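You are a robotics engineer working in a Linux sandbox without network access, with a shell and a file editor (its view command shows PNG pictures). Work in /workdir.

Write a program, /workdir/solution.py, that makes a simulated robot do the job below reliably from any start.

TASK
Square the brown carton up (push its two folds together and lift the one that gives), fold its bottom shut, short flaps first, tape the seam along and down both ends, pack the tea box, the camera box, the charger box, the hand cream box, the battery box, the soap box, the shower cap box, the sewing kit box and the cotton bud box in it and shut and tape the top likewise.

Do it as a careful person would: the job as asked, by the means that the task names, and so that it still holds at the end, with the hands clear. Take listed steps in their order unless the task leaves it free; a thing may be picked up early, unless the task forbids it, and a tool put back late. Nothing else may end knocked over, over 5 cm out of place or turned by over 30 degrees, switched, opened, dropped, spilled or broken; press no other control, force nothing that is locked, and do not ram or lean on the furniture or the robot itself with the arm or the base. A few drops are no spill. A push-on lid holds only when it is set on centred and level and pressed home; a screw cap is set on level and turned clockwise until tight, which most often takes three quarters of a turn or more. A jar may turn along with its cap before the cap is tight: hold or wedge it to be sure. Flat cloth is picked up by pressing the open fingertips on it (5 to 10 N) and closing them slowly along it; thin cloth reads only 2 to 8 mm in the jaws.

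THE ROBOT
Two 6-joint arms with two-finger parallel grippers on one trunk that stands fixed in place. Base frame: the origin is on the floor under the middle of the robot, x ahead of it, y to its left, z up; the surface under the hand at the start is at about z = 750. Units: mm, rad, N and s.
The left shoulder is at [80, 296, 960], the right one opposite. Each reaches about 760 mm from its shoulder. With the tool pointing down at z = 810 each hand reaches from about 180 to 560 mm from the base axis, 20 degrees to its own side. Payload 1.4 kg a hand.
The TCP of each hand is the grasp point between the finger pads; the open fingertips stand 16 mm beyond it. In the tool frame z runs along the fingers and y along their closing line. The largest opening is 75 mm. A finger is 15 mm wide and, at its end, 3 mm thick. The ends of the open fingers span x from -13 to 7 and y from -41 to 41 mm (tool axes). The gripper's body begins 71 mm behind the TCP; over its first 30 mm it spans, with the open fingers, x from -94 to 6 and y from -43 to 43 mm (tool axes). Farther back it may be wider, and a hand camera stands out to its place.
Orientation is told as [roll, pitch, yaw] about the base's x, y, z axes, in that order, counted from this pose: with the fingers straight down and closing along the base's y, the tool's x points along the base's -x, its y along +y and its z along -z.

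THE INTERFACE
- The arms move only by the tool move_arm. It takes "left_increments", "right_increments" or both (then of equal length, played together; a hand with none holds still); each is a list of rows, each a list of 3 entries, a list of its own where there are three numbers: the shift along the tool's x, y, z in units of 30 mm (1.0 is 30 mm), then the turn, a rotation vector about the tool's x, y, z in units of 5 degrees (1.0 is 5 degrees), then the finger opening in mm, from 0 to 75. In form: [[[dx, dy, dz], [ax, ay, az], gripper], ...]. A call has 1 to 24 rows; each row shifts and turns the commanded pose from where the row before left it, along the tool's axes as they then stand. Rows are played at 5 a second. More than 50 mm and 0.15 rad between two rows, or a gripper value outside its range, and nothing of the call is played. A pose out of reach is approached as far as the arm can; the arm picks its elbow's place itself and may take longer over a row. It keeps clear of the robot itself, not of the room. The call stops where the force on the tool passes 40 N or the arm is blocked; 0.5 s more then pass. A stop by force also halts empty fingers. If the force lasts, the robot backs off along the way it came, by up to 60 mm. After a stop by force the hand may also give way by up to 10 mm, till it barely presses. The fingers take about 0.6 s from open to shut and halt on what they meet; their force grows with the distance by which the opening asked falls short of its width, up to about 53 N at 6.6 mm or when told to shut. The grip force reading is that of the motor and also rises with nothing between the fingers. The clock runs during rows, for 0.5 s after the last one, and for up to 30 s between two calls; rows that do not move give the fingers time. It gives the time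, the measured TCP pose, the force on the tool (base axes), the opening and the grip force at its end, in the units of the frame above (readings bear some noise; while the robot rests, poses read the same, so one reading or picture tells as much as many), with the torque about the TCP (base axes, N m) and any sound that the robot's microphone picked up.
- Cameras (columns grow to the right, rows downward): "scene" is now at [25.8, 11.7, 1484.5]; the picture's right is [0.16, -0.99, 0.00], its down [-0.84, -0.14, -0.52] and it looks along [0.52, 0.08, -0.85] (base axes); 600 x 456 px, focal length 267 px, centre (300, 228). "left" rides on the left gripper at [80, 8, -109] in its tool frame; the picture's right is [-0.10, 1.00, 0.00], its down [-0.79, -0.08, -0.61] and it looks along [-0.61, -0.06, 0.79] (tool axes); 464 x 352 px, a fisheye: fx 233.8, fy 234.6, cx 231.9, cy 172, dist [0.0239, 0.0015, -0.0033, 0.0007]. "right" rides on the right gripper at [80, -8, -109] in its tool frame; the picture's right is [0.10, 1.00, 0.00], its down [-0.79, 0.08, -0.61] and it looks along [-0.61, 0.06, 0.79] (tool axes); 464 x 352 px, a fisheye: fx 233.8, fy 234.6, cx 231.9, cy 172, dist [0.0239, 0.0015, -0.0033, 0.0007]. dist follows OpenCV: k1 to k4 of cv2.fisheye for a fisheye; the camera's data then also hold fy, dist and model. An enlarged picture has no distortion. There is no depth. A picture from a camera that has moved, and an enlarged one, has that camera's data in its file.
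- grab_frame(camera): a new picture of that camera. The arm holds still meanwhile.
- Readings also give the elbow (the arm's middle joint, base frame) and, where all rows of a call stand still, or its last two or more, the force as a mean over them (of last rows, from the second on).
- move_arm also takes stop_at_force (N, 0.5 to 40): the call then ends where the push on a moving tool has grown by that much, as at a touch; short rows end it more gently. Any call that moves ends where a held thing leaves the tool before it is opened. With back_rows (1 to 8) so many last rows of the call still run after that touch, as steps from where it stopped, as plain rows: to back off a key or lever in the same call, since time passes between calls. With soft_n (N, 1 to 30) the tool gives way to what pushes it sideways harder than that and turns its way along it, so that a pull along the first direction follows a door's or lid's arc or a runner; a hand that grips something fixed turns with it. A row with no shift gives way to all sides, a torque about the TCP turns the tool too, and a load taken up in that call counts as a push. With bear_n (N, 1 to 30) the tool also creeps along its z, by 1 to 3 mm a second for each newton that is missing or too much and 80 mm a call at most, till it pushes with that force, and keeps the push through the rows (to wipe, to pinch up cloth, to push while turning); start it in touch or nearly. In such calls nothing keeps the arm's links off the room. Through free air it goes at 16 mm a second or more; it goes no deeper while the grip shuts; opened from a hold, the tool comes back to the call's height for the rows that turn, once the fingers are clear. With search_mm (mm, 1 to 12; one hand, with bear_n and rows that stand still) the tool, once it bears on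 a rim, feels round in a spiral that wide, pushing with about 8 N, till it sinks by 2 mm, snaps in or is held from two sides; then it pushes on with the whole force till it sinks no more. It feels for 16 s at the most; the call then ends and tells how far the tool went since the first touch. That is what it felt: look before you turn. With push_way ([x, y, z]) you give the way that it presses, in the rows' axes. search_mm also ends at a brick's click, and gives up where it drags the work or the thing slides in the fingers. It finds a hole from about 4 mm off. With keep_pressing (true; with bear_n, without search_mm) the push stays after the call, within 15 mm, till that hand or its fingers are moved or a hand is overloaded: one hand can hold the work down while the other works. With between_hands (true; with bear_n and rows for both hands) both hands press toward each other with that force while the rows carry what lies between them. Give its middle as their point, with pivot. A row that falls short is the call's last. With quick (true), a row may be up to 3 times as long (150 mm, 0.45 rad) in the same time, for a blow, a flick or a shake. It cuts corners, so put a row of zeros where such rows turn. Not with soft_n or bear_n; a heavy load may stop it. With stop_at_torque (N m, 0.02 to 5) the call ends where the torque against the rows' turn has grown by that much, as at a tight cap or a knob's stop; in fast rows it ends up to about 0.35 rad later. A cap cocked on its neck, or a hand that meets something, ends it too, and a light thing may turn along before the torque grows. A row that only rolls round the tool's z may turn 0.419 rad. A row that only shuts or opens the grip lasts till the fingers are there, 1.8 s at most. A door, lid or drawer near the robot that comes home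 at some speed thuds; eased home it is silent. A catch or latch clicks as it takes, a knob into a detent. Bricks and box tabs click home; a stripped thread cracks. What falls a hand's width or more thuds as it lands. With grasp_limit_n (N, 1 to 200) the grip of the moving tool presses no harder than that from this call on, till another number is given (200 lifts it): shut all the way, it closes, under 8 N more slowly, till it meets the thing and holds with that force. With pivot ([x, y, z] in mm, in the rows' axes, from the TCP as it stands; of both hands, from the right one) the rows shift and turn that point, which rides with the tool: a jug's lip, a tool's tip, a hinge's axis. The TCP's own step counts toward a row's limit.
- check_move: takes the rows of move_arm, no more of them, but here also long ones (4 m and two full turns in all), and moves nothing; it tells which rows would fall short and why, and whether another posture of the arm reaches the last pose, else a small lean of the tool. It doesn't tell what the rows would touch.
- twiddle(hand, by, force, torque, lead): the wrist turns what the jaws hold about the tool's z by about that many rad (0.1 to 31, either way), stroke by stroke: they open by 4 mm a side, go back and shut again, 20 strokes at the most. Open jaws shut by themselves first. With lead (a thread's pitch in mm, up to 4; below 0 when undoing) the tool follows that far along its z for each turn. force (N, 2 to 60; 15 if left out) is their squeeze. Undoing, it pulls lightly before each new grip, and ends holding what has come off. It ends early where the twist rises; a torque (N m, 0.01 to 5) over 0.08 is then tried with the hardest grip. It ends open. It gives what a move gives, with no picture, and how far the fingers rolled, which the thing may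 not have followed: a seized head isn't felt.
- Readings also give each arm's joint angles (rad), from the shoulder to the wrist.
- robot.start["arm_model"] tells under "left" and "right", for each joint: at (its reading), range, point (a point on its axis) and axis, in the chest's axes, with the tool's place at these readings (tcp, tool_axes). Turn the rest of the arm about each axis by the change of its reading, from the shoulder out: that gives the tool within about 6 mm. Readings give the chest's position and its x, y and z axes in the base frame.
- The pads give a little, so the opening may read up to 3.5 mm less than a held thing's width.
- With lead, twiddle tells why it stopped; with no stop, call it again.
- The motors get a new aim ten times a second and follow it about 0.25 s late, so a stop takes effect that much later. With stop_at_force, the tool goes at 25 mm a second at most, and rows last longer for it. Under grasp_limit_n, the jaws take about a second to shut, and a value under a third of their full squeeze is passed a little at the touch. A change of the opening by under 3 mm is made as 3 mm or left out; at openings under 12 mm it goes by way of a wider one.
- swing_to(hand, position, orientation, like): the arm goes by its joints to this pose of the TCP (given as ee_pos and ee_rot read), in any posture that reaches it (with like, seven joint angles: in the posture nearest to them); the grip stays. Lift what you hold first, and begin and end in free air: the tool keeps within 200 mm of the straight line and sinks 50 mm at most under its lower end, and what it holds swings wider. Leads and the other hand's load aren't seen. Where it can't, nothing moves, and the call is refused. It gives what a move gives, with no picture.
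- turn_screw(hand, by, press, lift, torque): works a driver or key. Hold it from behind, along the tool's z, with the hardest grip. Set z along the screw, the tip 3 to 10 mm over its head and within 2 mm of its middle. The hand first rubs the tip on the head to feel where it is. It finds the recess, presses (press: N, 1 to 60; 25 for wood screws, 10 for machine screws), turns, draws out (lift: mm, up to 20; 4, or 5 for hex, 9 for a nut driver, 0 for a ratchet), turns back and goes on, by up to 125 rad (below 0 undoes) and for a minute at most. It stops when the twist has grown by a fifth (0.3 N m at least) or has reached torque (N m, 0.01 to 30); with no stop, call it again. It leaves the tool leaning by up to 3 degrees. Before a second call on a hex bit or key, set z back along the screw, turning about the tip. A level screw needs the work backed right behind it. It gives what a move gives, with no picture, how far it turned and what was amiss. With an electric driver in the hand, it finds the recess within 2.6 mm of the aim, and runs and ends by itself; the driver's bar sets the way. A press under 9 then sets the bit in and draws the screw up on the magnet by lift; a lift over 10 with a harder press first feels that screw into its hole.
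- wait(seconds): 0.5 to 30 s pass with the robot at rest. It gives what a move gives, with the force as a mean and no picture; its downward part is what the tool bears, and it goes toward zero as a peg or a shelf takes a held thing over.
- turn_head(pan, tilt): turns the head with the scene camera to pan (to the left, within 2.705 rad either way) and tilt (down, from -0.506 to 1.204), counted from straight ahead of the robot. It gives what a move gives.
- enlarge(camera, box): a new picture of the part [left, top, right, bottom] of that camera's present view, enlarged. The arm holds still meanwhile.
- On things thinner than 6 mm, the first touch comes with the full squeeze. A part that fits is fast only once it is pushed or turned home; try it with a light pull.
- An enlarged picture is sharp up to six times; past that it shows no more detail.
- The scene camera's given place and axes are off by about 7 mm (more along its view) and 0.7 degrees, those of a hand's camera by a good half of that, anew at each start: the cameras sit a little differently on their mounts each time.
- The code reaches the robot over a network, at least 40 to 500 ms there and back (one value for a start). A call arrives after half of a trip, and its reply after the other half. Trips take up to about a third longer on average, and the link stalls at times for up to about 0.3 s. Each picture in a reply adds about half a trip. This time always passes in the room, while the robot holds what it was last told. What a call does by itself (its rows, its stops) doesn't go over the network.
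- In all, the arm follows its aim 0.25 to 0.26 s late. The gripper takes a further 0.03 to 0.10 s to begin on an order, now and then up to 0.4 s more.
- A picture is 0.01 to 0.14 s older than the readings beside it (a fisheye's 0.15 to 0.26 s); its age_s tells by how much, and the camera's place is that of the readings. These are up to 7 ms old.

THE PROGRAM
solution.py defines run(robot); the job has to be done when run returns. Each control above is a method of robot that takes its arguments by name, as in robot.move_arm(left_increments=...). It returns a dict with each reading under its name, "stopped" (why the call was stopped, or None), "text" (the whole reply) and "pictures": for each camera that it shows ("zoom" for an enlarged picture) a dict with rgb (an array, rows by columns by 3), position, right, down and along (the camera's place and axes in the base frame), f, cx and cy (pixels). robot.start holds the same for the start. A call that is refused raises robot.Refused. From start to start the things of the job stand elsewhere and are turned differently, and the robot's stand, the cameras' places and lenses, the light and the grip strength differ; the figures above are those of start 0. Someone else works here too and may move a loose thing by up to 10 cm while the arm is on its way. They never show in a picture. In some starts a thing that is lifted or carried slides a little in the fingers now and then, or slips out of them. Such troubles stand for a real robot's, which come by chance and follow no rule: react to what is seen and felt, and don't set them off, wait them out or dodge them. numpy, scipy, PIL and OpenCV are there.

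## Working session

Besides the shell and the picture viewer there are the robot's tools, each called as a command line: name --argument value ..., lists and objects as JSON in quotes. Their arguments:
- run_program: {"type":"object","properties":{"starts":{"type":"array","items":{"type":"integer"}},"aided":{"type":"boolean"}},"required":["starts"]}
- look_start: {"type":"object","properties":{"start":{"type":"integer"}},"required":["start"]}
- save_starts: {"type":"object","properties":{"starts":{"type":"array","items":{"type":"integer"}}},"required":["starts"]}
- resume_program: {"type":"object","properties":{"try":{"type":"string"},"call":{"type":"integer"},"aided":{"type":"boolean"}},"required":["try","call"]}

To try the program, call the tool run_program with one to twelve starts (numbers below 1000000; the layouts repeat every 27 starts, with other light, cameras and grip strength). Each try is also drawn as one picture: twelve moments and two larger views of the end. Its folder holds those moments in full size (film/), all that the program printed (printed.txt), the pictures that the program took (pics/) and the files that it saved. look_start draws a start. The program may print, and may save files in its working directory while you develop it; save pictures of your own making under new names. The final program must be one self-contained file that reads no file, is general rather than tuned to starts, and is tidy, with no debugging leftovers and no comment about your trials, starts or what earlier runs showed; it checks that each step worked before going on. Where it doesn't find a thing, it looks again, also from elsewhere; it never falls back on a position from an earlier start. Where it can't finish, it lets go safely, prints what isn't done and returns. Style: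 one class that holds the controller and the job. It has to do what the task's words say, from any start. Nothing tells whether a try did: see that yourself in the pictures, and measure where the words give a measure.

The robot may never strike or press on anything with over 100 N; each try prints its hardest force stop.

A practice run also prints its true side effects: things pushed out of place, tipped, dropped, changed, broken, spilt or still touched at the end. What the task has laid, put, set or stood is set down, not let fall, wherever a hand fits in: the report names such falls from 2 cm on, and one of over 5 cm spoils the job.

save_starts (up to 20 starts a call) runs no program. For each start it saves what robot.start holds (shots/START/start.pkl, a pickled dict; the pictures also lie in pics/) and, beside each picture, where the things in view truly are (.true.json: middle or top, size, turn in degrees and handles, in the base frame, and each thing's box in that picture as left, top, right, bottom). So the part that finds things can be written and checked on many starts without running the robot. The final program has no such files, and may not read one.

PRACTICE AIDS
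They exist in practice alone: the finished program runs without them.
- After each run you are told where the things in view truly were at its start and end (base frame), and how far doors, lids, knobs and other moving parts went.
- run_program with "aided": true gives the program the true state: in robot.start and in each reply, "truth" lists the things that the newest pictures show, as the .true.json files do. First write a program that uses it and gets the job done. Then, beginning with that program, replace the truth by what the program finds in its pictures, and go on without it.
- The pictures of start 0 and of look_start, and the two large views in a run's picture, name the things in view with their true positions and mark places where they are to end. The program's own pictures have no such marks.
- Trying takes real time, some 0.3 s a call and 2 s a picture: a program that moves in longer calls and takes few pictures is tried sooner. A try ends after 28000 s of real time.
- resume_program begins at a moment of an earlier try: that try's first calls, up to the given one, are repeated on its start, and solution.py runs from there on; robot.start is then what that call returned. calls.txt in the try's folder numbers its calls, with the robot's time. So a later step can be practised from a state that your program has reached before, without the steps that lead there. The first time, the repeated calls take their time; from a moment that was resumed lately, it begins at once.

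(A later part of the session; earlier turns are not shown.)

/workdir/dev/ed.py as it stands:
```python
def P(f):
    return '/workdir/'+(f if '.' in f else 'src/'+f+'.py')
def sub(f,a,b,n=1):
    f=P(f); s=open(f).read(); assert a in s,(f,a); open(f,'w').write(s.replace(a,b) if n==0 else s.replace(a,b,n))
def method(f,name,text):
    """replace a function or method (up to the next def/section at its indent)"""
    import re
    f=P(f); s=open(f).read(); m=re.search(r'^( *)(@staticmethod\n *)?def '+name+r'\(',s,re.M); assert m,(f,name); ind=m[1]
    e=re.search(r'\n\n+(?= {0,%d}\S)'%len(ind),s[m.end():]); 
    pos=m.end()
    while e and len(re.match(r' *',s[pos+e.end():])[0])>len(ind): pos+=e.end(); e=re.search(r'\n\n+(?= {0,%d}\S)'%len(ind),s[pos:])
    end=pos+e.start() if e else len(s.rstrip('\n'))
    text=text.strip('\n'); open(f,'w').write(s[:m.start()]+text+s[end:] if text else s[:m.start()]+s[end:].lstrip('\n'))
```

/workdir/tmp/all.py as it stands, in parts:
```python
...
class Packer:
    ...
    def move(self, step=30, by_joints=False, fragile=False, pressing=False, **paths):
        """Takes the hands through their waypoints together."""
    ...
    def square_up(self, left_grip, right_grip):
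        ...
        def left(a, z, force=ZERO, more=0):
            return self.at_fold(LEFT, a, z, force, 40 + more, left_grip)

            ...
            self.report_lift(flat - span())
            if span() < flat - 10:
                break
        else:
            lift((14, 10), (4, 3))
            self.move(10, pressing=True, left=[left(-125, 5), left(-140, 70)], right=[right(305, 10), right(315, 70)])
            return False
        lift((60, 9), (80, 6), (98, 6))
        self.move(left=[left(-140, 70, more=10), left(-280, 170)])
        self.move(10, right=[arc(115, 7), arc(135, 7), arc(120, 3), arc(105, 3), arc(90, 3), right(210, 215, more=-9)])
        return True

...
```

```bash
cd /workdir && sed -n 330,720p src/d_job.py
```

```text
        self.rise(LEFT)
        self.crease(RIGHT)
        self.see_standing((0, 22, 0, 0), (8, 10, 3, 3))
        fold = self.folds[0]
        p, R = self.on_end_flap(LEFT, fold, back=60)[:2]
        self.swing(right=[loose_way(RIGHT, p + height * Z, R, 60) for height in (35, 0)])
        self.settle(RIGHT)
        self.move(right=[self.on_end_flap(LEFT, fold), way(grip=0), self.on_end_flap(LEFT, 0)])
        self.check_pinch(RIGHT)
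        self.crease(LEFT)
        self.see_standing((20, 20, 0, 0), (10, 10, 3, 3))
        self.creased = True

    def fingertip(self, a, b, z, push=0):
        """The right fingertips over the carton, the hand leaning out over its right end."""
        R = tool_axes(0.45 * self.v - self.u * sin(25) - Z * cos(25), 0.7 * self.u - self.v)
        return tip_way(self.at(a, b, z), within_reach(RIGHT, self.at(a, b, z), R), 0, -push * Z)

    def bar(self, a, z, lean=44, push=0, b=-6):
        """The right hand with the slope of its fingers level, or less so, and its wrist leaning away from the back flap."""
        R = turn(self.u, 18) @ tool_axes(-self.u * sin(lean) - Z * cos(lean), -self.u)
        return tip_way(self.at(a, b, z), within_reach(RIGHT, self.at(a, b, z), R, (1, 3, 1.2), 0.04), 0, -push * Z)

    def on_left_flap(self, a, z, push=0):
        """The left fingertips over the left short flap."""
        p, R = self.at(a, 24, z), tool_axes(self.u * sin(50) - Z * cos(50), -self.u)
        return tip_way(p, within_reach(LEFT, p, R, (2, 1, 2), 0.04), 0, -push * Z)

    def fold_short_flaps(self):
        """The right hand pulls the left flap down for the left hand to hold, then folds the right one and stays on both."""
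        bar, press, start = self.bar, self.on_left_flap, min(self.folds[0], 20)
        if self.folds[0] < 42:
            arc = [(84 * sin(fold) - 145, 84 * cos(fold) - 2) for fold in (start, 32, 50, 68, 80, 95)]
            self.swing(right=bar(arc[0][0], 150, 30))
            self.settle(RIGHT, tolerance=4)
            self.move(15, right=[bar(*point, 28, push) for point, push in zip(arc, (0, 4, 3, 3, 3, 5))])
            self.note_('pulled')
            self.move(right=[bar(-60, 40, 28), bar(-55, 125, 33)])
        self.swing(left=press(-110, 130), right=bar(10, 130))
        self.move(left=press(-82, 75), right=bar(10, 100))
        self.settle(*HANDS, tolerance=4)
        self.move(15, left=[press(-78, 26, 2), press(-76, 8, 4.5)])
        self.note_('left')
        self.move(15, right=[bar(-10, 55, 44, 3), bar(-30, 20, 44, 3), bar(-33, -2, 46, 5)])
        self.move(right=[bar(-30, 40), bar(-30, 70), bar(-52, 70)])
        self.move(15, right=[bar(-60, 25, 44, 2), bar(-62, -2, 43, 5.5)])
        self.note_('right')
        self.move(left=[press(-80, 30), press(-170, 90)])
        self.see_standing((88, 88, 0, 0), 4, 16)
        self.check_folds(60, -90, -20, -20)

    def check_folds(self, *least):
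        for name, fold, needed in zip(('left', 'right', 'front', 'back'), self.folds, least):
            if fold < needed:
                raise RuntimeError(f'the {name} flap is not shut')

    def on_long_flap(self, side, fold, grip=None, back=0, up=0, push=0):
        """The left hand at the left end of the back (side 1) or front (-1) long flap."""
        flap, pitch = Z * cos(fold) - side * self.v * sin(fold), 6 + back / 7
        fingers = self.u * cos(pitch) - flap * sin(pitch)
        p = self.at(-102 + 84 * side * cos(self.shear) - back, 84 * side, 4 + up) + 60 * flap
        return way(p, tool_axes(fingers, -flap), grip, -push * Z)

    def pinch_long_flap(self, side, fold):
        for deeper in 0, 10:
            self.move(left=self.on_long_flap(side, fold, 60, 45))
            self.settle(LEFT, tolerance=4)
            self.move(left=[self.on_long_flap(side, fold, back=-deeper), way(grip=0)])
            if self.opening(LEFT) > 0.8:
                break
        self.check_pinch(LEFT)

    def swivel(self):
        """Draws the carton's left end in by its pinched flap, until the arms can pass each other in taping."""
        angle = np.clip((17.5 + self.origin @ vec(0.06, 0.082, 0) - self.yaw) / 1.24, 0, 24)
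        pivot, Q = self.at(160, 0, 0), turn(Z, angle)
        forces = {LEFT: -2 * self.v, RIGHT: -5 * Z}
        self.move(8, **{hand: [way(force=forces[hand]), (*loose_way(hand, pivot + Q @ (p - pivot), Q @ R)[:3], forces[hand]),
                               way(force=force)]
                        for hand, (p, R, _, force) in self.want.items()})
        self.set_frame(pivot + Q @ (self.origin - pivot), self.yaw + angle)

    def fold_back_flap(self, fold):
        """Folds the back flap over the short ones with the left hand, and leaves the right fingertips on it."""
        pinch, tip = self.on_long_flap, self.fingertip
        self.swing(left=pinch(1, fold, 60, 70, 25))
        self.pinch_long_flap(1, fold)
        if norm(self.want[RIGHT][0] - self.origin) < 120:
            for push in 9, 0:
                self.move(12, left=[pinch(1, angle, push=2) for angle in (15, 30, 40)])
                self.note_('back 43')
                if self.opening(LEFT) < 5.5 or not push:
                    break
                self.move(12, left=pinch(1, 0))
                self.move(12, right=way(force=-push * Z))
            self.check_pinch(LEFT)
            self.swing(30, right=[self.bar(-45, 70, b=-30), self.bar(0, 130, b=-35)])
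        self.move(12, left=[pinch(1, max(angle, fold), push=2) for angle in (45, 60, 76)])
        self.note_('back 76')
        down, *away = pinch(1, 80), pinch(1, 80, 34, up=12), pinch(1, 80, back=55, up=12)
        self.swing(right=tip(85, 20, 120))
        self.see_standing((87, 87, self.folds[2], 75), (2, 2, 3, 6), 18)
        self.check_folds(50, 50, -20, 50)
        b = (27, 37, 20)[self.tried['back flap'] % 3]
        self.tried['back flap'] += 1
        self.move(15, right=[tip(70, b, 60), tip(70, b, 24)])
        self.move(15, left=down, right=tip(70, b, 14, 6.5))
        self.note_('R on')
        self.move(left=away)
        self.note_('released')
        self.move(12, right=tip(70, b, 7, 8))
        self.note_('back flat')

    def fold_front_flap(self, fold):
        """Folds the front flap with the left hand, and leaves its fingertips on both long flaps."""
        pinch = self.on_long_flap
        self.move(left=pinch(-1, fold, 60, 55, 20))
        self.see_standing((90, 90, fold, 90), (1, 1, 3, 3))
        self.check_folds(70, 70, -20, 70)
        self.tried['back flap'] -= 1
        self.pinch_long_flap(-1, fold)
        self.move(12, left=[pinch(-1, max(angle, fold)) for angle in (15, 30, 45, 60, 76)])
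        self.note_('front')
        self.swivel()
        self.note_('swivelled')
        self.move(left=[way(grip=14), pinch(-1, 50, 50), pinch(-1, 50, back=55, up=8)])
        self.swing(left=self.straddle(-25, 120, a=-130))
        self.see_standing((90, 90, 40, 90), (1, 1, 6, 3))
        self.move(left=self.straddle(-30, 75))
        self.move(12, left=[self.straddle(-57 + 60 * sin(angle), 4 + 60 * cos(angle), turn(self.u, -angle) @ self.v * push)
                            for angle, push in ((15, 0), (35, 0), (55, 1), (72, 2))] + [self.straddle(0, 7, -12 * Z)])
        self.move(right=[way(), self.shifted(RIGHT, 45 * Z, 14), self.fingertip(160, -40, 130)])
        self.park(RIGHT)

    def fold_long_flaps(self):
        front, back = self.folds[2:] * (self.folds[2:] > 12)
        if min(front, back) < 44:
            self.fold_back_flap(back)
            self.fold_front_flap(front)
        else:
            self.swing(left=self.straddle(0, 120, grip=75))
            self.settle(LEFT)
            self.move(12, left=[self.straddle(0, 25, -5 * Z, grip=75), self.straddle(0, 7, -12 * Z)])
        self.see_standing(SHUT, (1, 1, 5, 5))
        self.check_folds(78, 78, 78, 78)

    def straddle(self, b, z, force=ZERO, a=-75, grip=52):
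        """The left hand's open fingertips, one for each long flap."""
        R = tool_axes(self.u * sin(35) - Z * cos(35), -self.u)
        return tip_way(self.at(a, b, z), within_reach(LEFT, self.at(a, b, z), R, (2, 1, 2), 0.04), grip, force)

    # ---------------------------------------------------------------- taping

    def take_gun(self):
        """Picks the lying gun up with the hand camera toward its nose, and anew if it has slipped in the fingers."""
        for _ in range(6):
            self.see_gun(1)
            if not self.gun_is_at(*self.gun_place, 26):
                self.set_gun_aside()
                continue
            if not self.grasp_gun(1):
                continue
            self.contact[RIGHT] = ROLLER
            self.move(15, right=self.gun_path())
            if self.holds_gun():
                self.swing(right=self.roller(240, 70, 12))
            if not self.holds_gun():
                self.forget(RIGHT)
            elif self.see_roller():
                return
            else:
                self.lay_gun_down()
        raise RuntimeError('the tape gun does not stay in the hand')

    def gun_path(self):
        """The gun's way up from where it was taken, and in from the table's edges."""
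        (grip, R), base = self.taken[RIGHT], arm_base(RIGHT)
        Q = turn(Z, -28 - bearing(grip - base))
        inner = base + Q @ (grip - base)
        return [way(grip + 28 * Z, R), way(inner + 70 * Z, Q @ R), loose_way(RIGHT, inner + 200 * Z, Q @ R)]

    def lay_gun_down(self):
        *low, high = self.gun_path()
        self.swing(right=[self.roller(240, 150 if self.upright else 80, 12), high])
        self.move(right=low[::-1])
        self.release(RIGHT, self.taken[RIGHT][0])

    def roller(self, a, z, lean, push=(0, 0), skew=0, b=0):
        """The gun nose down with its roller over the seam; push is along u and z."""
        u = heading(self.yaw - 90 + skew)
        R = turn(u, -4) @ tool_axes(np.cross(Z, u), u * sin(lean) - Z * cos(lean))
        return way(self.at(a, b, z) - R @ self.contact[RIGHT], R, 0, push[0] * self.u + push[1] * Z)

    def see_roller(self):
        """Holds the roller beside the carton's right end and finds where it sits in the hand. Whether it was found."""
        for a in 165, 195:
            self.move(right=self.roller(a, 35, 12))
            self.settle(RIGHT)
            p, R = self.pose(RIGHT)
            guess = p + R @ ROLLER
            shift, match = find_roller(self.zoom(guess, 110), guess, R, (R * (5, 5, 12)).T, self.table_tint)
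            self.report_roller(ROLLER + shift @ R, match)
            if match > 0.55:
                self.contact[RIGHT] = ROLLER + shift @ R
                return True
        return False

    def see_roller_on_top(self):
        """Corrects the right hand's readings by where the roller is seen to stand on the carton."""
        self.feel(RIGHT, Z, 25)
        p, R = self.pose(RIGHT)
        guess = p + R @ self.contact[RIGHT]
        shift, match = find_roller(self.zoom(guess, 110), guess, R, 9 * np.array([X, Y]), self.table_tint)
        self.report_roller(self.contact[RIGHT] + shift @ R, match)
        if match > 0.5:
            self.correct(RIGHT, shift)

    def roll(self, *path):
        """Rolls the gun along a path. Gives what was heard: a rip is tape running off, a snap is tape parting."""
        self.sounds = []
        self.move(8, fragile=True, right=list(path))
        return re.findall('rip|snap', ' '.join(self.sounds)) or ['nothing']

    def anchor(self, z, force=ZERO, back=0, grip=None):
        """The left fingertips on the far left corner of the shut carton, out of the gun's way."""
        R = tool_axes(heading(-100) * sin(66) - Z * cos(66), -Z) @ turn(Z, -55)
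        p = self.at(-80, 64, z) - back * R[:, 2]
        return tip_way(p, within_reach(LEFT, p, R), grip, force)

    def start_tape(self):
        """Lays tape up the right end and onto the top, while the left hand holds the flaps down."""
        roller, end, top = self.roller, False, False
        for again in range(3):
            if again and not self.see_roller():
                break
            self.move(15, right=roller(158, -46, 12))
            self.settle(RIGHT)
            self.move(8, right=[roller(134, -46, 12), roller(134, -46, 12, (-4.5, 0))])
            self.feel(RIGHT, self.u, 25)
            self.troller()
            end |= self.roll(roller(134, -46, 12, (-4.5, 0)), roller(134, -6, 12, (-4.5, 0.5)))[-1] == 'rip'
            self.move(8, right=[roller(134, 14, 12), roller(130, 34, 12), roller(100, 32, 12), roller(102, 19, 12),
                                roller(102, 19, 12, (0, -7))])
            self.see_roller_on_top()
            top |= self.roll(roller(102, 19, 12, (0, -7)), roller(35, 19, 12, (-0.5, -7)))[-1] == 'rip'
            self.sealed |= top
            self.troller()
            if end and top:
                return
            self.move(15, right=[roller(35, 19, 12), roller(60, 120, 12), roller(170, 120, 12)])
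        raise RuntimeError('the tape does not take')

    def finish_tape(self):
        """Lays the tape on along the seam and down the left end, and tears it off."""
        skew = np.clip(45 - self.yaw, 0, min(16, 17 - self.contact[RIGHT][2] / 5))

        def roller(a, z, lean, push=(0, 0)):
            return self.roller(a, z, lean, push, skew * min(lean / 54, 1))

        self.move(left=[self.straddle(0, 7), self.straddle(0, 50), self.straddle(30, 70, a=-200)])
        self.swing(left=self.anchor(50, back=40, grip=0))
        self.move(left=self.anchor(25))
        self.move(12, left=[self.anchor(10), self.anchor(10, (-12 if self.upright else -15) * Z)])
        for a, lean in (-25, 27), (-88, 50):
            self.roll(roller(a, 19, lean, (-0.5, -7)))
            self.see_roller_on_top()
        self.roll(roller(-110, 19, 54, (-0.5, -7)))
        self.note_('far edge')
        self.troller()
        self.move(8, right=[roller(-120, 19, 55), roller(-148, 18, 58)])
        for _ in range(3):
            self.move(8, right=[roller(-150, -8, 58), roller(-137, -8, 58), roller(-137, -8, 58, (4.5, 0))])
            self.feel(RIGHT, self.u, 25)
            heard = self.roll(*[roller(-137, z, lean, (4.5, -0.5)) for z, lean in ((-8, 58), (-30, 58), (-50, 54))])
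            self.note_('down')
            self.troller()
            self.move(8, right=[roller(-137, -48, 54), roller(-160, -42, 52)])
            if heard[0] == 'rip':
                break
            skew -= 3
        self.move(left=[self.anchor(10), self.anchor(24, back=8), self.anchor(55, back=30)])
        self.park(LEFT)
        self.move(right=self.roller(-170, 75, 40, skew=skew))

    def tape(self):
        """Tapes the seam of the flaps that the left hand holds down, and checks the tape."""
        self.take_gun()
        self.start_tape()
        self.finish_tape()
        self.lay_gun_down()
        self.park()
        self.see_standing(SHUT, (1, 1, 5, 5), 25)
        view = self.zoom(self.origin, 150)
        covered, left_end = taped_share(view, self.table_tint, self.origin, self.yaw), end_is_taped(view, self.origin, self.yaw)
        self.report_tape(left_end, covered)
        if covered < 0.97 or not left_end:
            raise RuntimeError('the tape does not cover the seam and both ends')
        self.taped, self.creased, self.folds = True, False, vec(*SHUT)

    def on_front_flap(self, fold, grip=None, back=0):
        """The right hand's pinch from above on the middle of the front flap."""
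        Q = turn(self.u, -fold)
        R = Q @ tool_axes(-self.u * sin(15) - Z * cos(15), self.u)
        return loose_way(RIGHT, self.at(0, -84, 4) + Q @ ((62 + back) * Z), R, grip)

    def haul(self, centre, yaw):
        """Draws the open carton to a place by its front flap, which is bent out of the short flaps' way if they are up."""
        fold, pinch = self.folds[2], self.on_front_flap
        self.swing(right=[pinch(fold / 2, 55, 110), pinch(fold, 55, 60)])
        self.settle(RIGHT, tolerance=4)
        self.move(right=[pinch(fold), way(grip=0)])
        self.check_pinch(RIGHT)
        if self.stacks and not self.creased:
            self.move(15, right=[pinch(angle) for angle in (-15, -30, -10)])
            self.folds[2] = fold = -3
        self.set_frame(np.r_[centre[:2], self.origin[2]], yaw)
        self.move(12, right=[pinch(fold), way(grip=34)])
        self.move(right=pinch(fold, back=70))
        self.rise(RIGHT)
        self.see_standing(self.folds, 5, 18)

    def close(self, centre, yaw):
        """Folds the open end shut at a place and tapes it, going on from how far that has got."""
        if self.lying or not self.creased:
            if self.stacks:
                self.haul(self.origin, self.yaw)
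            self.erect(centre, yaw)
            self.crease_short_flaps()
        elif self.sealed:
            self.slide(centre + vec(-42, -28, 0), 29)
        elif self.folds[2] < 20 and (norm((self.origin - centre)[:2]) > 30 or abs(self.yaw - yaw) > 8):
            self.haul(centre, yaw)
        if max(self.folds[2:]) < 20:
            self.fold_short_flaps()
        self.fold_long_flaps()
        self.tape()

    def hook(self, hand, centre, yaw, pitch, gap=0, squeeze=0):
        """The pad of the outer one of the open fingers on an end wall, the inner finger beside a long wall."""
        inward, slant = heading(yaw - 90) * SIDE[hand], heading(yaw) * cos(pitch) - Z * sin(pitch)
        R = tool_axes(inward * sin(36) + slant * cos(36), np.cross(slant, heading(yaw - 90)))
        return way(centre - (124 + gap) * inward - R @ self.contact[hand], R, 75, squeeze * inward)

    def lay_down(self, to_centre, to_yaw):
        """Takes the carton between both hands and lays it on its back, its open end toward the robot."""
        start, yaw = self.at(0, -64, -45), self.yaw
        end = to_centre + 5 * heading(to_yaw) + 152 * Z
        self.contact = {hand: TIP + 37.5 * SIDE[hand] * Y for hand in HANDS}
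        self.swing(**{hand: loose_way(hand, *self.hook(hand, start + 95 * Z, yaw, 45, 60)[:3]) for hand in HANDS})
        self.move(**self.both(self.hook, (start + 20 * Z - 15 * self.v, yaw, 35, 60), (start - 10 * self.v, yaw, 30, 25)))
        self.settle(*HANDS, tolerance=4)
        self.note_('near')
        self.move(8, **self.both(self.hook, (start, yaw, 30, 12), (start, yaw, 30), (start, yaw, 30, 0, 7)))
        self.note_('squeezed')
        for stage in ((start + 50 * Z + 20 * X, yaw, 32, 0, 7), ((start + end) / 2 + 84 * Z, to_yaw, 38, 0, 7),
                      (end + 70 * Z - 30 * X, to_yaw, 47, 0, 7), (end - 10 * Z, to_yaw, 47, 0, 7)):
            self.move(10, **self.both(self.hook, stage))
            self.note_('turning')
        self.move(10, **self.both(self.hook, (end, to_yaw, 47), (end + 12 * Z, to_yaw, 50, 25), (end + 80 * Z, to_yaw, 50, 40)))
        self.contact = {hand: TIP for hand in HANDS}
        self.set_frame(to_centre, to_yaw)

    def slide(self, centre, yaw):
        """Slides the carton, lying or standing with its taped end up, to a place."""
        for attempt in range(4):
            place, top = np.r_[centre[:2], self.origin[2]], 176 if self.lying else 7
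            if norm(self.origin - place) < (30 if self.lying else 20) + 4 * attempt and abs(self.yaw - yaw) < 6 + 4 * self.lying:
                return
            self.drag([(-80, 0, top), (80, 0, top)], place, yaw + 0.12 * (yaw - self.yaw))
            self.set_frame(place, yaw)
            self.park()
            self.see_squared((self.lying, self.upright, self.folds))

    def turn_over(self):
        """Stands the carton on its taped bottom, by way of its back, ready for packing."""
        centre, yaw = TURNING_PLACE
        if not self.upright:
            self.slide(centre, yaw)
            self.lay_down(centre + 57 * X, yaw)
            self.rise()
            self.see_squared((True, True, OPEN), (False, True, OPEN), (False, False, SHUT))
        if not self.upright:
            raise RuntimeError('the carton does not turn over')
        if self.lying:
            self.slide(centre + 57 * X, yaw)
        self.erect(*PACKING_PLACE)
        self.splay()
```

View /workdir/runs/158_start4/film.png

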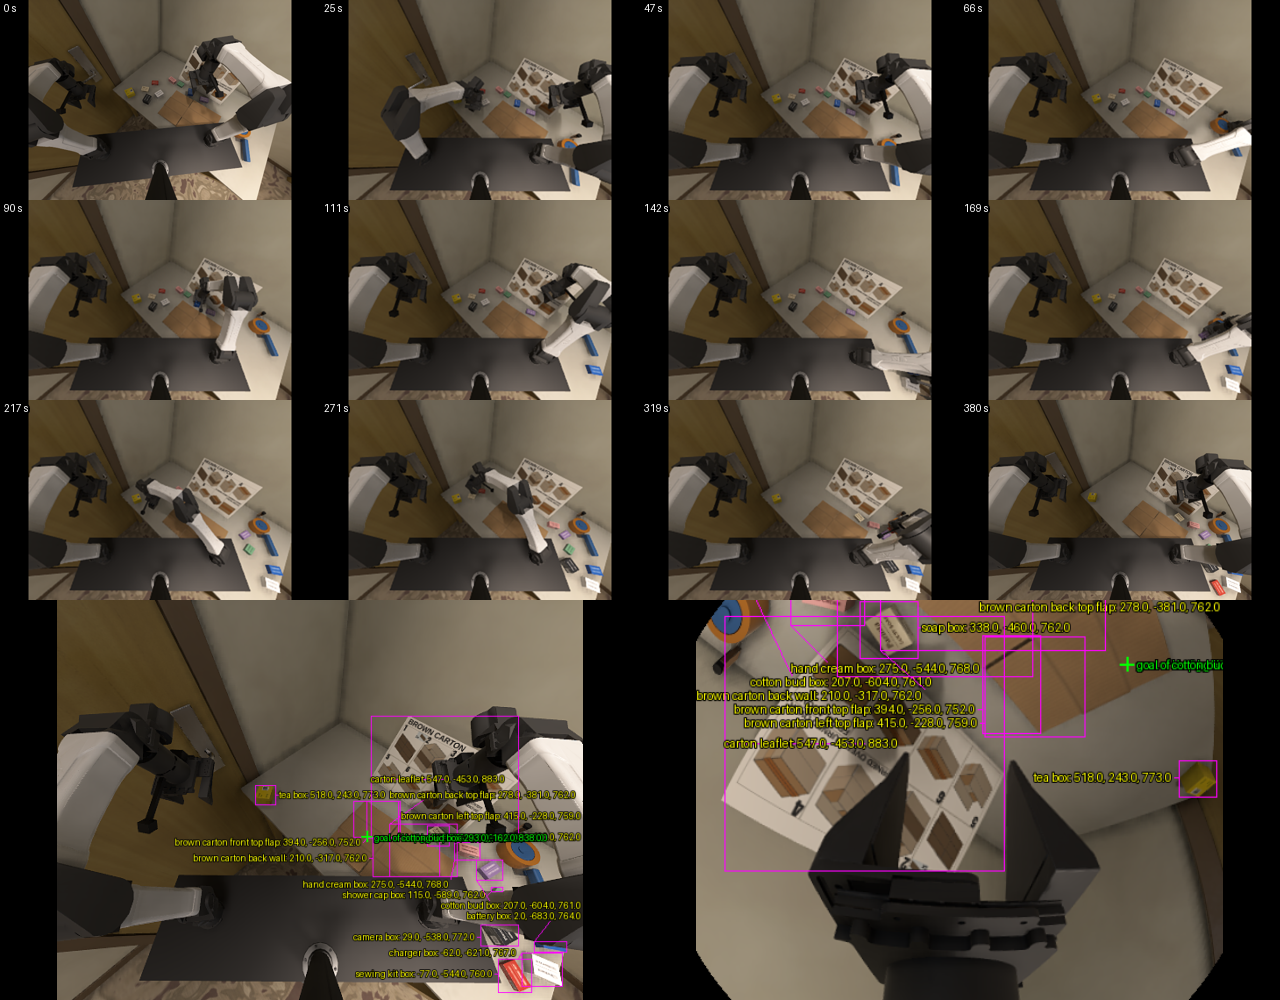

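```bash
cd /workdir && cut -c1-150 runs/158_start4/log.txt | head -90; tail -3 runs/158_start4/calls.txt | cut -c1-200; cat dev/e1.py dev/e3.py dev/mk.sh
```

```text
10 carton 258 -254 -43 2 L q=0.85 err=[-9.  1.] -0.3 sh1
11 carton 258 -254 -43 2 L q=0.83 err=[-9.  1.] -0.2 sh1
sightings [18, 20] [True, True]
cal [-0.2  0.2  0.3  1.1  0.5  0.7] [ 0.1 -0.2 -0.1  0.8  0.3  1.5] [ 3.  -0.2 -4.6  0.2  0.3  0.1] [-0.7 -0.  -4.8 -0.1 -0.   0.1] [-1.  -1.  -4.1  0
world [-3.4  1.3  0.1]
31 carton 262 -251 -43 2 L q=0.82 err=[-5.  3.] 0.3 sh0
LAYOUT right [35, 154] [471.8 -52.4 750. ] -19.745403989081108 [ 165.5 -737.5  780. ] -6.461760469207462
--ck 31 stock t 47.2
33 gun [ 495. -353.] 118 m=0.03 None
35 gun [ 199. -553.] -185 m=0.00 err=[165.  15.] -163 tilt=0
37 gun [  34. -565.] -20 m=0.83 err=[0. 3.] 2 tilt=0
39 gun [  35. -565.] -21 m=0.83 err=[1. 3.] 1 tilt=0
49 gun [ 183. -732.] -7 m=0.83 err=[1. 3.] -0 tilt=0
--ck 50 gun t 77.2
55 batte r grasp c=0 pitch=75 at=[ 462. -311.  764.] d=[ 3. -2. -1.],1 sc=2.3 true=[-1.  0. -1.],-0 tilt=0
    err put [-1.  0. 10.] op 44.6
71 charg r grasp c=0 pitch=75 at=[466. -39. 767.] d=[ 1. -3.  2.],-0 sc=1.0 true=[-2. -2.  2.],-0 tilt=0
    err pick [3. 3. 5.] op 69.7
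    err put [-2.  0.  7.] op 47.2
89 cotto r grasp c=0 pitch=75 at=[ 380. -404.  761.] d=[ 3. -2. -2.],1 sc=1.8 true=[-2.  1. -2.],-0 tilt=0
    err put [-1. -2.  7.] op 39.1
104 showe r grasp c=0 pitch=75 at=[ 555. -242.  762.] d=[ 2. -4. -0.],-2 sc=1.8 true=[-2. -2. -0.],-1 tilt=0
    err put [-0.  0.  4.] op 41.4
120 camer r grasp c=1 pitch=66 at=[424.  62. 773.] d=[ 1. -6. -4.],-1 sc=1.8 true=[-1. -6. -4.],0 tilt=0
    err put [ 1. -0.  4.] op 49.1
137 hand  r grasp c=1 pitch=66 at=[ 602. -173.  768.] d=[ 3. -3.  1.],0 sc=1.6 true=[-1. -1.  1.],-0 tilt=0
    err put [ 1. -2.  4.] op 35.1
153 soap r grasp c=3 pitch=52 at=[531.  77. 762.] d=[ 4. -1.  3.],1 sc=1.0 true=[ 1. -1.  3.],-0 tilt=0
168 sewin r grasp c=6 pitch=46 at=[596. -14. 760.] d=[4. 4. 1.],0 sc=2.5 true=[-0.  4.  1.],0 tilt=0
    err put [ 1. -4. 12.] op 39.2
188 tea r pull c=12 pitch=48 at=[501. 205. 773.] d=[5. 0. 1.],1 sc=2.3 true=[2. 0. 1.],1 tilt=90
197 carton 262 -251 -43 2 L q=0.83 err=[-5.  3.] 0.2 sh0
202 tea l grasp c=16 pitch=75 at=[481. 182. 773.] d=[-2.  1. -3.],-0 sc=2.6 true=[-3.  1. -3.],-1 tilt=90
    err put [-0.  1.  4.] op 60.7
--ck 215 cleared t 379.8
Traceback (most recent call last):
  File "solution.py", line 14, in run
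    _G['run'](robot)
    ~~~~~~~~~^^^^^^^
  File "dev/e1.py", line 27, in run
  File "tmp/all.py", line 2278, in work
  File "dev/e1.py", line 26, in <lambda>
  File "dev/e1.py", line 25, in attempt
  File "tmp/all.py", line 2258, in attempt
  File "dev/e1.py", line 11, in g
SystemError: stop
213 376.8 s move_arm
214 377.6 s move_arm
215 379.8 s move_arm
def ends(s):
    for h in HANDS:
        p=s.at(-250*SIDE[h],-20,70); R=tool_axes(s.u*SIDE[h]*.2-Z,-s.u*SIDE[h])
        s.swing(**{h:loose_way(h,p,R,75)}); s.pic(h); s.park(h)
def _wrap(name,tag):
    f=getattr(Packer,name)
    def g(s,*a):
        if name=='open_carton': Dev.moved=1
        t=tag(s) if callable(tag) else tag+'2'*(s.upright and name not in('pack','splay')); s.quiet=t in QUIET; s.tr=(t in TRACE)+2*(t+'!' in TRACE)
        r=f(s,*a); s.tr=0; s.ck(t)
        if t==STOP: raise SystemError('stop')
        return r
    setattr(Dev,name,g)
for _n,_t in dict(take_stock='stock',set_gun_aside='gun',clear_work_area='cleared',open_carton='lying',erect=lambda s:'moved' if s.stacks else 'upright' if s.taped else 'stand',crease_short_flaps='creased',fold_short_flaps='short',fold_long_flaps='long',tape='taped',splay='splayed',pack='packed').items(): _wrap(_n,_t)
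REST=dict(stand='crease_short_flaps fold_short_flaps fold_long_flaps tape',creased='fold_short_flaps fold_long_flaps tape',short='fold_long_flaps tape',long='tape',taped='',upright='splay',splayed='')
DONE=dict(stock=1,gun=2,cleared=3,lying=4,stand=5,creased=5,short=5,long=5,taped=5,upright=6,splayed=6,packed=7,moved=8,creased2=8,short2=8,long2=8,taped2=8)
def run(robot):
    s=Dev(robot,'auto' if robot.start['t']>0 else None); st=getattr(s,'stage',None); k=[0]
    def attempt(step):
        k[0]+=1
        if k[0]<DONE.get(st,0): return True
        if k[0]==DONE.get(st,0):
            todo=[lambda:[getattr(s,n)() for n in REST.get(st.rstrip('2').replace('moved','stand'),'').split()]]
            return Packer.attempt(s,lambda:(todo.pop() if todo else step)())
        return Packer.attempt(s,step)
    Dev.attempt=lambda _,step:attempt(step)
    s.work()
    if s.taped and s.stacks and 'DRY' not in globals(): ends(s)
QUIET=('short','long','taped','short2','long2','taped2'); TRACE=(); STOP=None
STOP='cleared'
#!/bin/sh
# loader for development runs: the program is the given files, run in order
cat > /workdir/solution.py <<EOT
import sys, traceback
sys.path.insert(0, '/workdir/dev')
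_log = open('log.txt', 'w', buffering=1)
import types
sys.modules['exp'] = types.ModuleType('exp'); _G = sys.modules['exp'].__dict__
for _f in "$*".split():
    _src = open('/workdir/' + _f).read()
    open('src_' + _f.split('/')[-1], 'w').write(_src)
    exec(compile(_src, _f, 'exec'), _G)
def run(robot):
    out = sys.stdout
    sys.stdout = _log
    try:
        _G['run'](robot)
    except Exception:
        traceback.print_exc(file=_log); print(traceback.format_exc()[-120:], file=out)
    sys.stdout = out
EOT
```

```bash
cd /workdir && cat dry.py; cat dryall.sh; grep -n "ROOM" -B14 -A3 dev/d.py | head -60
```

```text
"""kinematic dry run of the loader's files (no physics): finds unreachable poses"""
import sys,os,re,pickle,json,glob,types,numpy as np
sys.path.insert(0,'/workdir/dev'); os.makedirs('/workdir/tmp/dry',exist_ok=True); os.chdir('/workdir/tmp/dry')
sys.modules['exp']=types.ModuleType('exp'); G=sys.modules['exp'].__dict__
os.environ.get('NOCAT') or os.system('cd /workdir; cat src/*.py > tmp/all.py')
for f in re.search(r'in "(.*)"\.split',open('/workdir/solution.py').read()).group(1).split(): exec(compile(open('/workdir/'+f).read(),f,'exec'),G)
from exp import *
S=int(sys.argv[1]) if len(sys.argv)>1 else 1; G['DRY']=True
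T={t['name']:t for f in glob.glob(f'/workdir/shots/{S}/pics/*.true.json') for t in json.load(open(f))['things']}
FLAT=[(375,-38,12),(470,-60,0),(500,-131,7),(456,-123,-12),(325,-192,-43),(520,-110,0),(481,-19,15),(377,15,-3),(442,-74,-10),(420,-10,0),(524,-111,-17),(410,-70,4),(389,-138,-5),(466,-101,4),(414, 4, -10),(420, -10, 0),(470, -10, 0),(327, -76, 13),(440, -120, 7),(426, -73, -12),(470, -10, 0),(418, -58, 8),(385, -121, 10),(366, -62, 4),(438, 39, -3),(330, 35, -2),(493, -102, 5)][S]
class R:
    class Refused(Exception): pass
    start=pickle.load(open(f'/workdir/shots/{S}/start.pkl','rb'))
    def __getattr__(s,n): return lambda **k: dict(s.start,stopped=None,text='',truth=[],pictures=dict(s.start['pictures'],zoom=s.start['pictures']['scene']))
D=Dev; rp=D.read_pose; D.read_pose=lambda s,h: s.sent[h] if hasattr(s,'sent') else rp(s,h)
ps=D.pose; D.pose=lambda s,h: s.want[h][:2] if hasattr(s,'want') else ps(s,h)
D.show=D.ang=D.ang2=D.ck=D.settle=D.retrim=D.where=D.note_=D.report_roller=D.report_packed=D.touch=D.troller=D.calibrate=D.report=D.report_carton=D.report_gun=D.brief=D.check_pinch=lambda *a,**k:None
D.holds=D.pinches=lambda *a:True
D.find_boxes=lambda s,*names:s.boxes.update({n:s.boxes.get(n) or Block(vec(*T[n+' box']['centre']),T[n+' box']['yaw'],vec(*BOXES[n])/2) for n in names if n+' box' in T})
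G['fit_box']=lambda v,b,*a:(b._replace(centre=v.position+(b.centre-v.position)/RANGE),2)
def lk(s,c):
    v=make_view(R.start['pictures'][c])
    if c=='scene': return v
    p,Q=s.pose(c); return v._replace(position=p+Q@[80,0,-109])
D.look=lk; D.zoom=lambda s,*a:s.look('scene')
D.sightings=lambda s,v:{}
def fc(v,b,st,x,sp):
    x=x.copy()
    if st==(True,False) and x[4]<5 and not hasattr(D,'moved'): x[:2]=vec(*FLAT[:2])+85*heading(FLAT[2]-90)[:2]; x[3]=FLAT[2]
    return Fit(1+(st[0]==getattr(D,'dlying',0)),1,st,x)
G['fit_carton']=fc
pu=D.pull
def pull(s,g):
    pu(s,g); b=s.boxes[g.name]; o=(b.centre-arm_base(g.hand))*(1,1,0); s.boxes[g.name]=b._replace(centre=b.centre-unit(o)*np.clip(norm(o)-650,35,70))
D.pull=pull
D.report=lambda s,g,*a:print(f"{g.name[:3]}:{g.hand[0]}{'' if g.width else 'P'}{g.cost:.0f}",end=' ')
bp=D.best_place
def bp2(s,g,*a):
    r=bp(s,g,*a)
    if r[0]>30+60*(r[1][2]-s.boxes[g.name].half[2]>755) and sys._getframe(1).f_code.co_name=='shift_box': print('ROOM 0 place',g.name,round(r[0]))
    return r
D.best_place=bp2
if os.path.exists('/workdir/dev/drystub.py'): exec(open('/workdir/dev/drystub.py').read())
pl=D.play; seen=set()
def say(*a):
    if a[:3] not in seen: seen.add(a[:3]); print(' ',*a)
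def caller():
    f=sys._getframe(2)
    while f.f_code.co_name in('move','swing','loose_way','g','park','rise','<dictcomp>','<listcomp>'): f=f.f_back
    return f.f_code.co_name,f.f_lineno
def play(s,rows,*a,**k):
    for h in rows:
        q=np.array([r[0] for r in rows[h]]); p,R=forward(h,q); m=inverse(h,p,R)[1]; c=p+R@[88,0,-118]
        if m.min()<.02: say('tight',*caller(),h,round(m.min(),2),p[m.argmin()].round(),np.degrees(q[m.argmin()]).round())
        b=hand_gap(Block(vec(45,0,750),0,vec(125,445,105)),p,R)<8
        if b.any(): say('body',*caller(),h,c[b][0].round())
        f=sys._getframe(1); names=[]
        while f: names.append(f.f_code.co_name); f=f.f_back
        if getattr(s,'model',None) is not None:
            import geo
            P=carton_panels(s.model[0][None],s.model[1])[0]; hp=geo.hand_points(rows[h][-1][1]); worst=(99,)
            sw=-SIDE[h]*np.degrees(q[:,0]); e=arm_base(h)+heading(sw)*(20+UPPER*np.sin(q[:,1:2]))+Z*UPPER*np.cos(q[:,1:2]); fo=q[:,1:2]+q[:,2:3]-CRANK; w=e+FORE*(heading(sw)*np.sin(fo)+Z*np.cos(fo))
            parts={n:p[:,None]+v[::3]@R.transpose(0,2,1) for n,v in hp.items() if 'swing' in names or n not in('tip','finger')}; parts['wrist']=np.stack([w+t*(p-R@vec(44,0,166)-w) for t in(0,.5,1)],1)
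            if s.load[h][0] and 'swing' in names: parts['gun']=p[:,None]+(np.r_[grid(range(-108,20,16),(-12,12),(-16,16)),grid((140,187,200),(10,33,45),(-25,25)),np.concatenate([vec(82,-25,z)+55*heading(np.arange(0,360,30)) for z in(-25,28)])]*np.r_[[np.sign(s.load[h][1][0])]*2,1])@R.transpose(0,2,1)
            parts['fore']=np.stack([e+t*(w-e) for t in np.linspace(0,1,9)],1)
            for n,v in parts.items():
                for i,pan in enumerate(P):
                    d=geo.dist(v.reshape(-1,3),(pan[0],pan[1]-pan[0],pan[3]-pan[0]))-35*(n in('fore','wrist'))
                    worst=min(worst,(round(d),n,'lrfb'[i//3]+('wall','flap','end')[i%3]))
            if worst[0]<(14 if 'swing' in names else 5): say('near',*caller(),h,*worst)
    return pl(s,rows,*a,**k)
D.play=play
wr=within_reach
def wr2(h,P,R,*a,**k):
    Q=wr(h,P,R,*a,**k); d=np.degrees(rotvec(R.T@Q))
    if np.linalg.norm(d)>13: say('lean',*caller(),h,d.round())
    return Q
G['within_reach']=wr2
run(R()); print('dry ok')
#!/bin/sh
python3 dry.py 0 >/dev/null 2>&1
echo ${*:-0 1 2 3 5 6 7 8 9 10 11 12 13 14 15 16 17 18 19 20 21 22 23 24 25 26} | tr ' ' '\n' | xargs -P2 -I{} sh -c 'NOCAT=1 python3 dry.py {} > tmp/dry/{}.txt 2>&1; echo "{}: $(grep -o "ROOM.*\|Trouble.*\|Not done.*\|.*Error.*" tmp/dry/{}.txt | sed "s/ROOM [0-9]* //" | sort -u | tr "\n" ";") n=$(grep -o "[a-z]*:[lr]P*[0-9]*" tmp/dry/{}.txt | wc -l) max=$(grep -o "[a-z]*:[lr]P*[0-9]*" tmp/dry/{}.txt | sed "s/.*[a-zP]//" | sort -n | tail -1)"'
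142-        print('   ',h[0],'defl',np.degrees(d),'F',F@A,'read',vec(*s.reading[h+'_wrist_force'])@A)
143-    def play(s,rows,*a,**k):
144-        if 'wall' in s.fixtures:
145-            for h in rows:
146-                q=np.array([r[0] for r in rows[h]]); p,R=forward(h,q); H=np.concatenate(hand_parts(rows[h][-1][1]))
147-                if s.load[h][0]: H=np.r_[H,np.r_[grid(range(-108,20,16),(-12,12),(-16,16)),grid((140,187,200),(10,33,45),(-25,25)),np.concatenate([vec(82,-25,z)+55*heading(np.arange(0,360,30)) for z in(-25,25)])]*np.sign([s.load[h][1][0]]*2+[1])]
148-                P=p[:,None]+H@R.transpose(0,2,1)
149-                sw=-SIDE[h]*np.degrees(q[:,0]); e=arm_base(h)+heading(sw)*(20+UPPER*np.sin(q[:,1:2]))+Z*UPPER*np.cos(q[:,1:2]); w=p-R@vec(44,0,200)
150-                A=np.concatenate([np.linspace(arm_base(h)+0*e,e,8),np.linspace(e,w,8)])
151-                for n,b in s.fixtures.items():
152-                    if n in('flat','carton'): continue
153-                    if n=='lever': b=b._replace(half=vec(75,38,40),centre=vec(*b.centre[:2],1005))
154-                    d=min(gap(b,P).min(),gap(b,A).min()-40); f=sys._getframe(1)
155-                    while f.f_code.co_name in('move','swing','play'): f=f.f_back
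156:                    if d<5: print('ROOM',s.n,f.f_code.co_name,f.f_lineno,h,n,round(d),'arm' if d<gap(b,P).min() else '',*np.unravel_index(gap(b,P).argmin(),P.shape[:2]),'of',*P.shape[:2],p[0].round(),p[-1].round())
157-        return Packer.play(s,rows,*a,**k)
158-    def lay_out(s):
159-        Packer.lay_out(s); print('LAYOUT',s.packer,[len(s.stowing_spots(h,15)) for h in HANDS],*s.flat_place,*s.gun_place)
```

```bash
cd /workdir && python3 - <<'E'
import sys; sys.path.insert(0,'dev')
from ed import *
sub('d_job',"""        self.move(left=[left(-140, 70, more=10), left(-280, 170)])
""","""        self.move(left=[left(-140, 70, more=10), left(-175, 120)])
""")
E
dev/mk.sh tmp/all.py dev/d.py dev/e1.py; python3 dry.py 4 2>&1 | cut -c1-170 | tail -70
```

```text
LAYOUT right [25, 157] [471.4 -51.5 750. ] -19.992000000000004 [ 151.4 -740.7  780. ] -8.308542602222374
bat:r0 cha:r0 cot:r0 sho:r0 cam:r1 han:r1 soa:r3 sew:r6 ROOM 0 place sewing kit 31
  near lower 2027 right 0 cam bend
  near put 2067 right 0 cam bend
tea:rP12 tea:l16 ROOM 170 park 1115 left lever 5  3 16 of 9 69 [542. 247. 912.] [ 310.  339. 1041.]
ROOM 192 square_up 1306 left wall -4  5 48 of 6 69 [509.  98. 787.] [525. 142. 885.]
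ROOM 195 park 1115 left wall 0  0 48 of 9 69 [514. 166. 910.] [ 310.  339. 1041.]
  body stand_up 1335 left [267. 145. 795.]
  body stand_up 1338 left [270. 146. 811.]
  near crease 1415 right 0 cam fflap
  near fold_short_flaps 1465 right -2 body rflap
  near fold_short_flaps 1466 right -2 body rflap
  near fold_short_flaps 1467 right -24 wrist rflap
  near fold_back_flap 1516 right -2 body rflap
  near fold_back_flap 1518 right -1 body rflap
  near swivel 1499 right -1 body fflap
  near fold_front_flap 1551 left 0 body fflap
  near fold_front_flap 1553 right -1 body fflap
ROOM 260 take_gun 1585 right leaflet -141  16 118 of 37 143 [ 151. -741.  794.] [ 456. -510.  980.]
ROOM 262 take_gun 1587 right leaflet -30  6 72 of 27 143 [ 465. -503.  985.] [ 542. -328. 1192.]
ROOM 284 lay_gun_down 1605 right leaflet -30  41 118 of 42 143 [ 297.   79. 1173.] [ 456. -510.  980.]
ROOM 287 lay_gun_down 1606 right leaflet -137  10 118 of 18 143 [ 457. -510.  954.] [ 151. -741.  808.]
  lean drag 1219 left [  0. -30.   0.]
tea:l10 tea:l12 cam:r0   lean put_in 2206 right [  6.  12. -42.]
cha:r0 han:r0   lean way_in 2141 right [12. -6.  0.]
bat:r0 soa:r0 sho:r11 sew:r10 cot:r0 ROOM 579 take_gun 1585 right leaflet -141  16 118 of 37 143 [ 151. -741.  794.] [ 456. -510.  980.]
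ROOM 581 take_gun 1587 right leaflet -56  6 72 of 27 143 [ 467. -504.  982.] [ 584. -357. 1108.]
ROOM 583 see_roller 1618 right leaflet -7  0 141 of 3 143 [ 571. -335. 1096.] [ 545. -293. 1073.]
ROOM 584 start_tape 1657 right leaflet 5  5 141 of 6 143 [ 544. -292. 1059.] [ 541. -287.  992.]
ROOM 603 lay_gun_down 1605 right leaflet -41  36 72 of 43 143 [ 335.   52. 1094.] [ 456. -510.  980.]
ROOM 606 lay_gun_down 1606 right leaflet -137  10 118 of 18 143 [ 457. -510.  954.] [ 151. -741.  808.]
The carton is packed and taped.
dry ok
```

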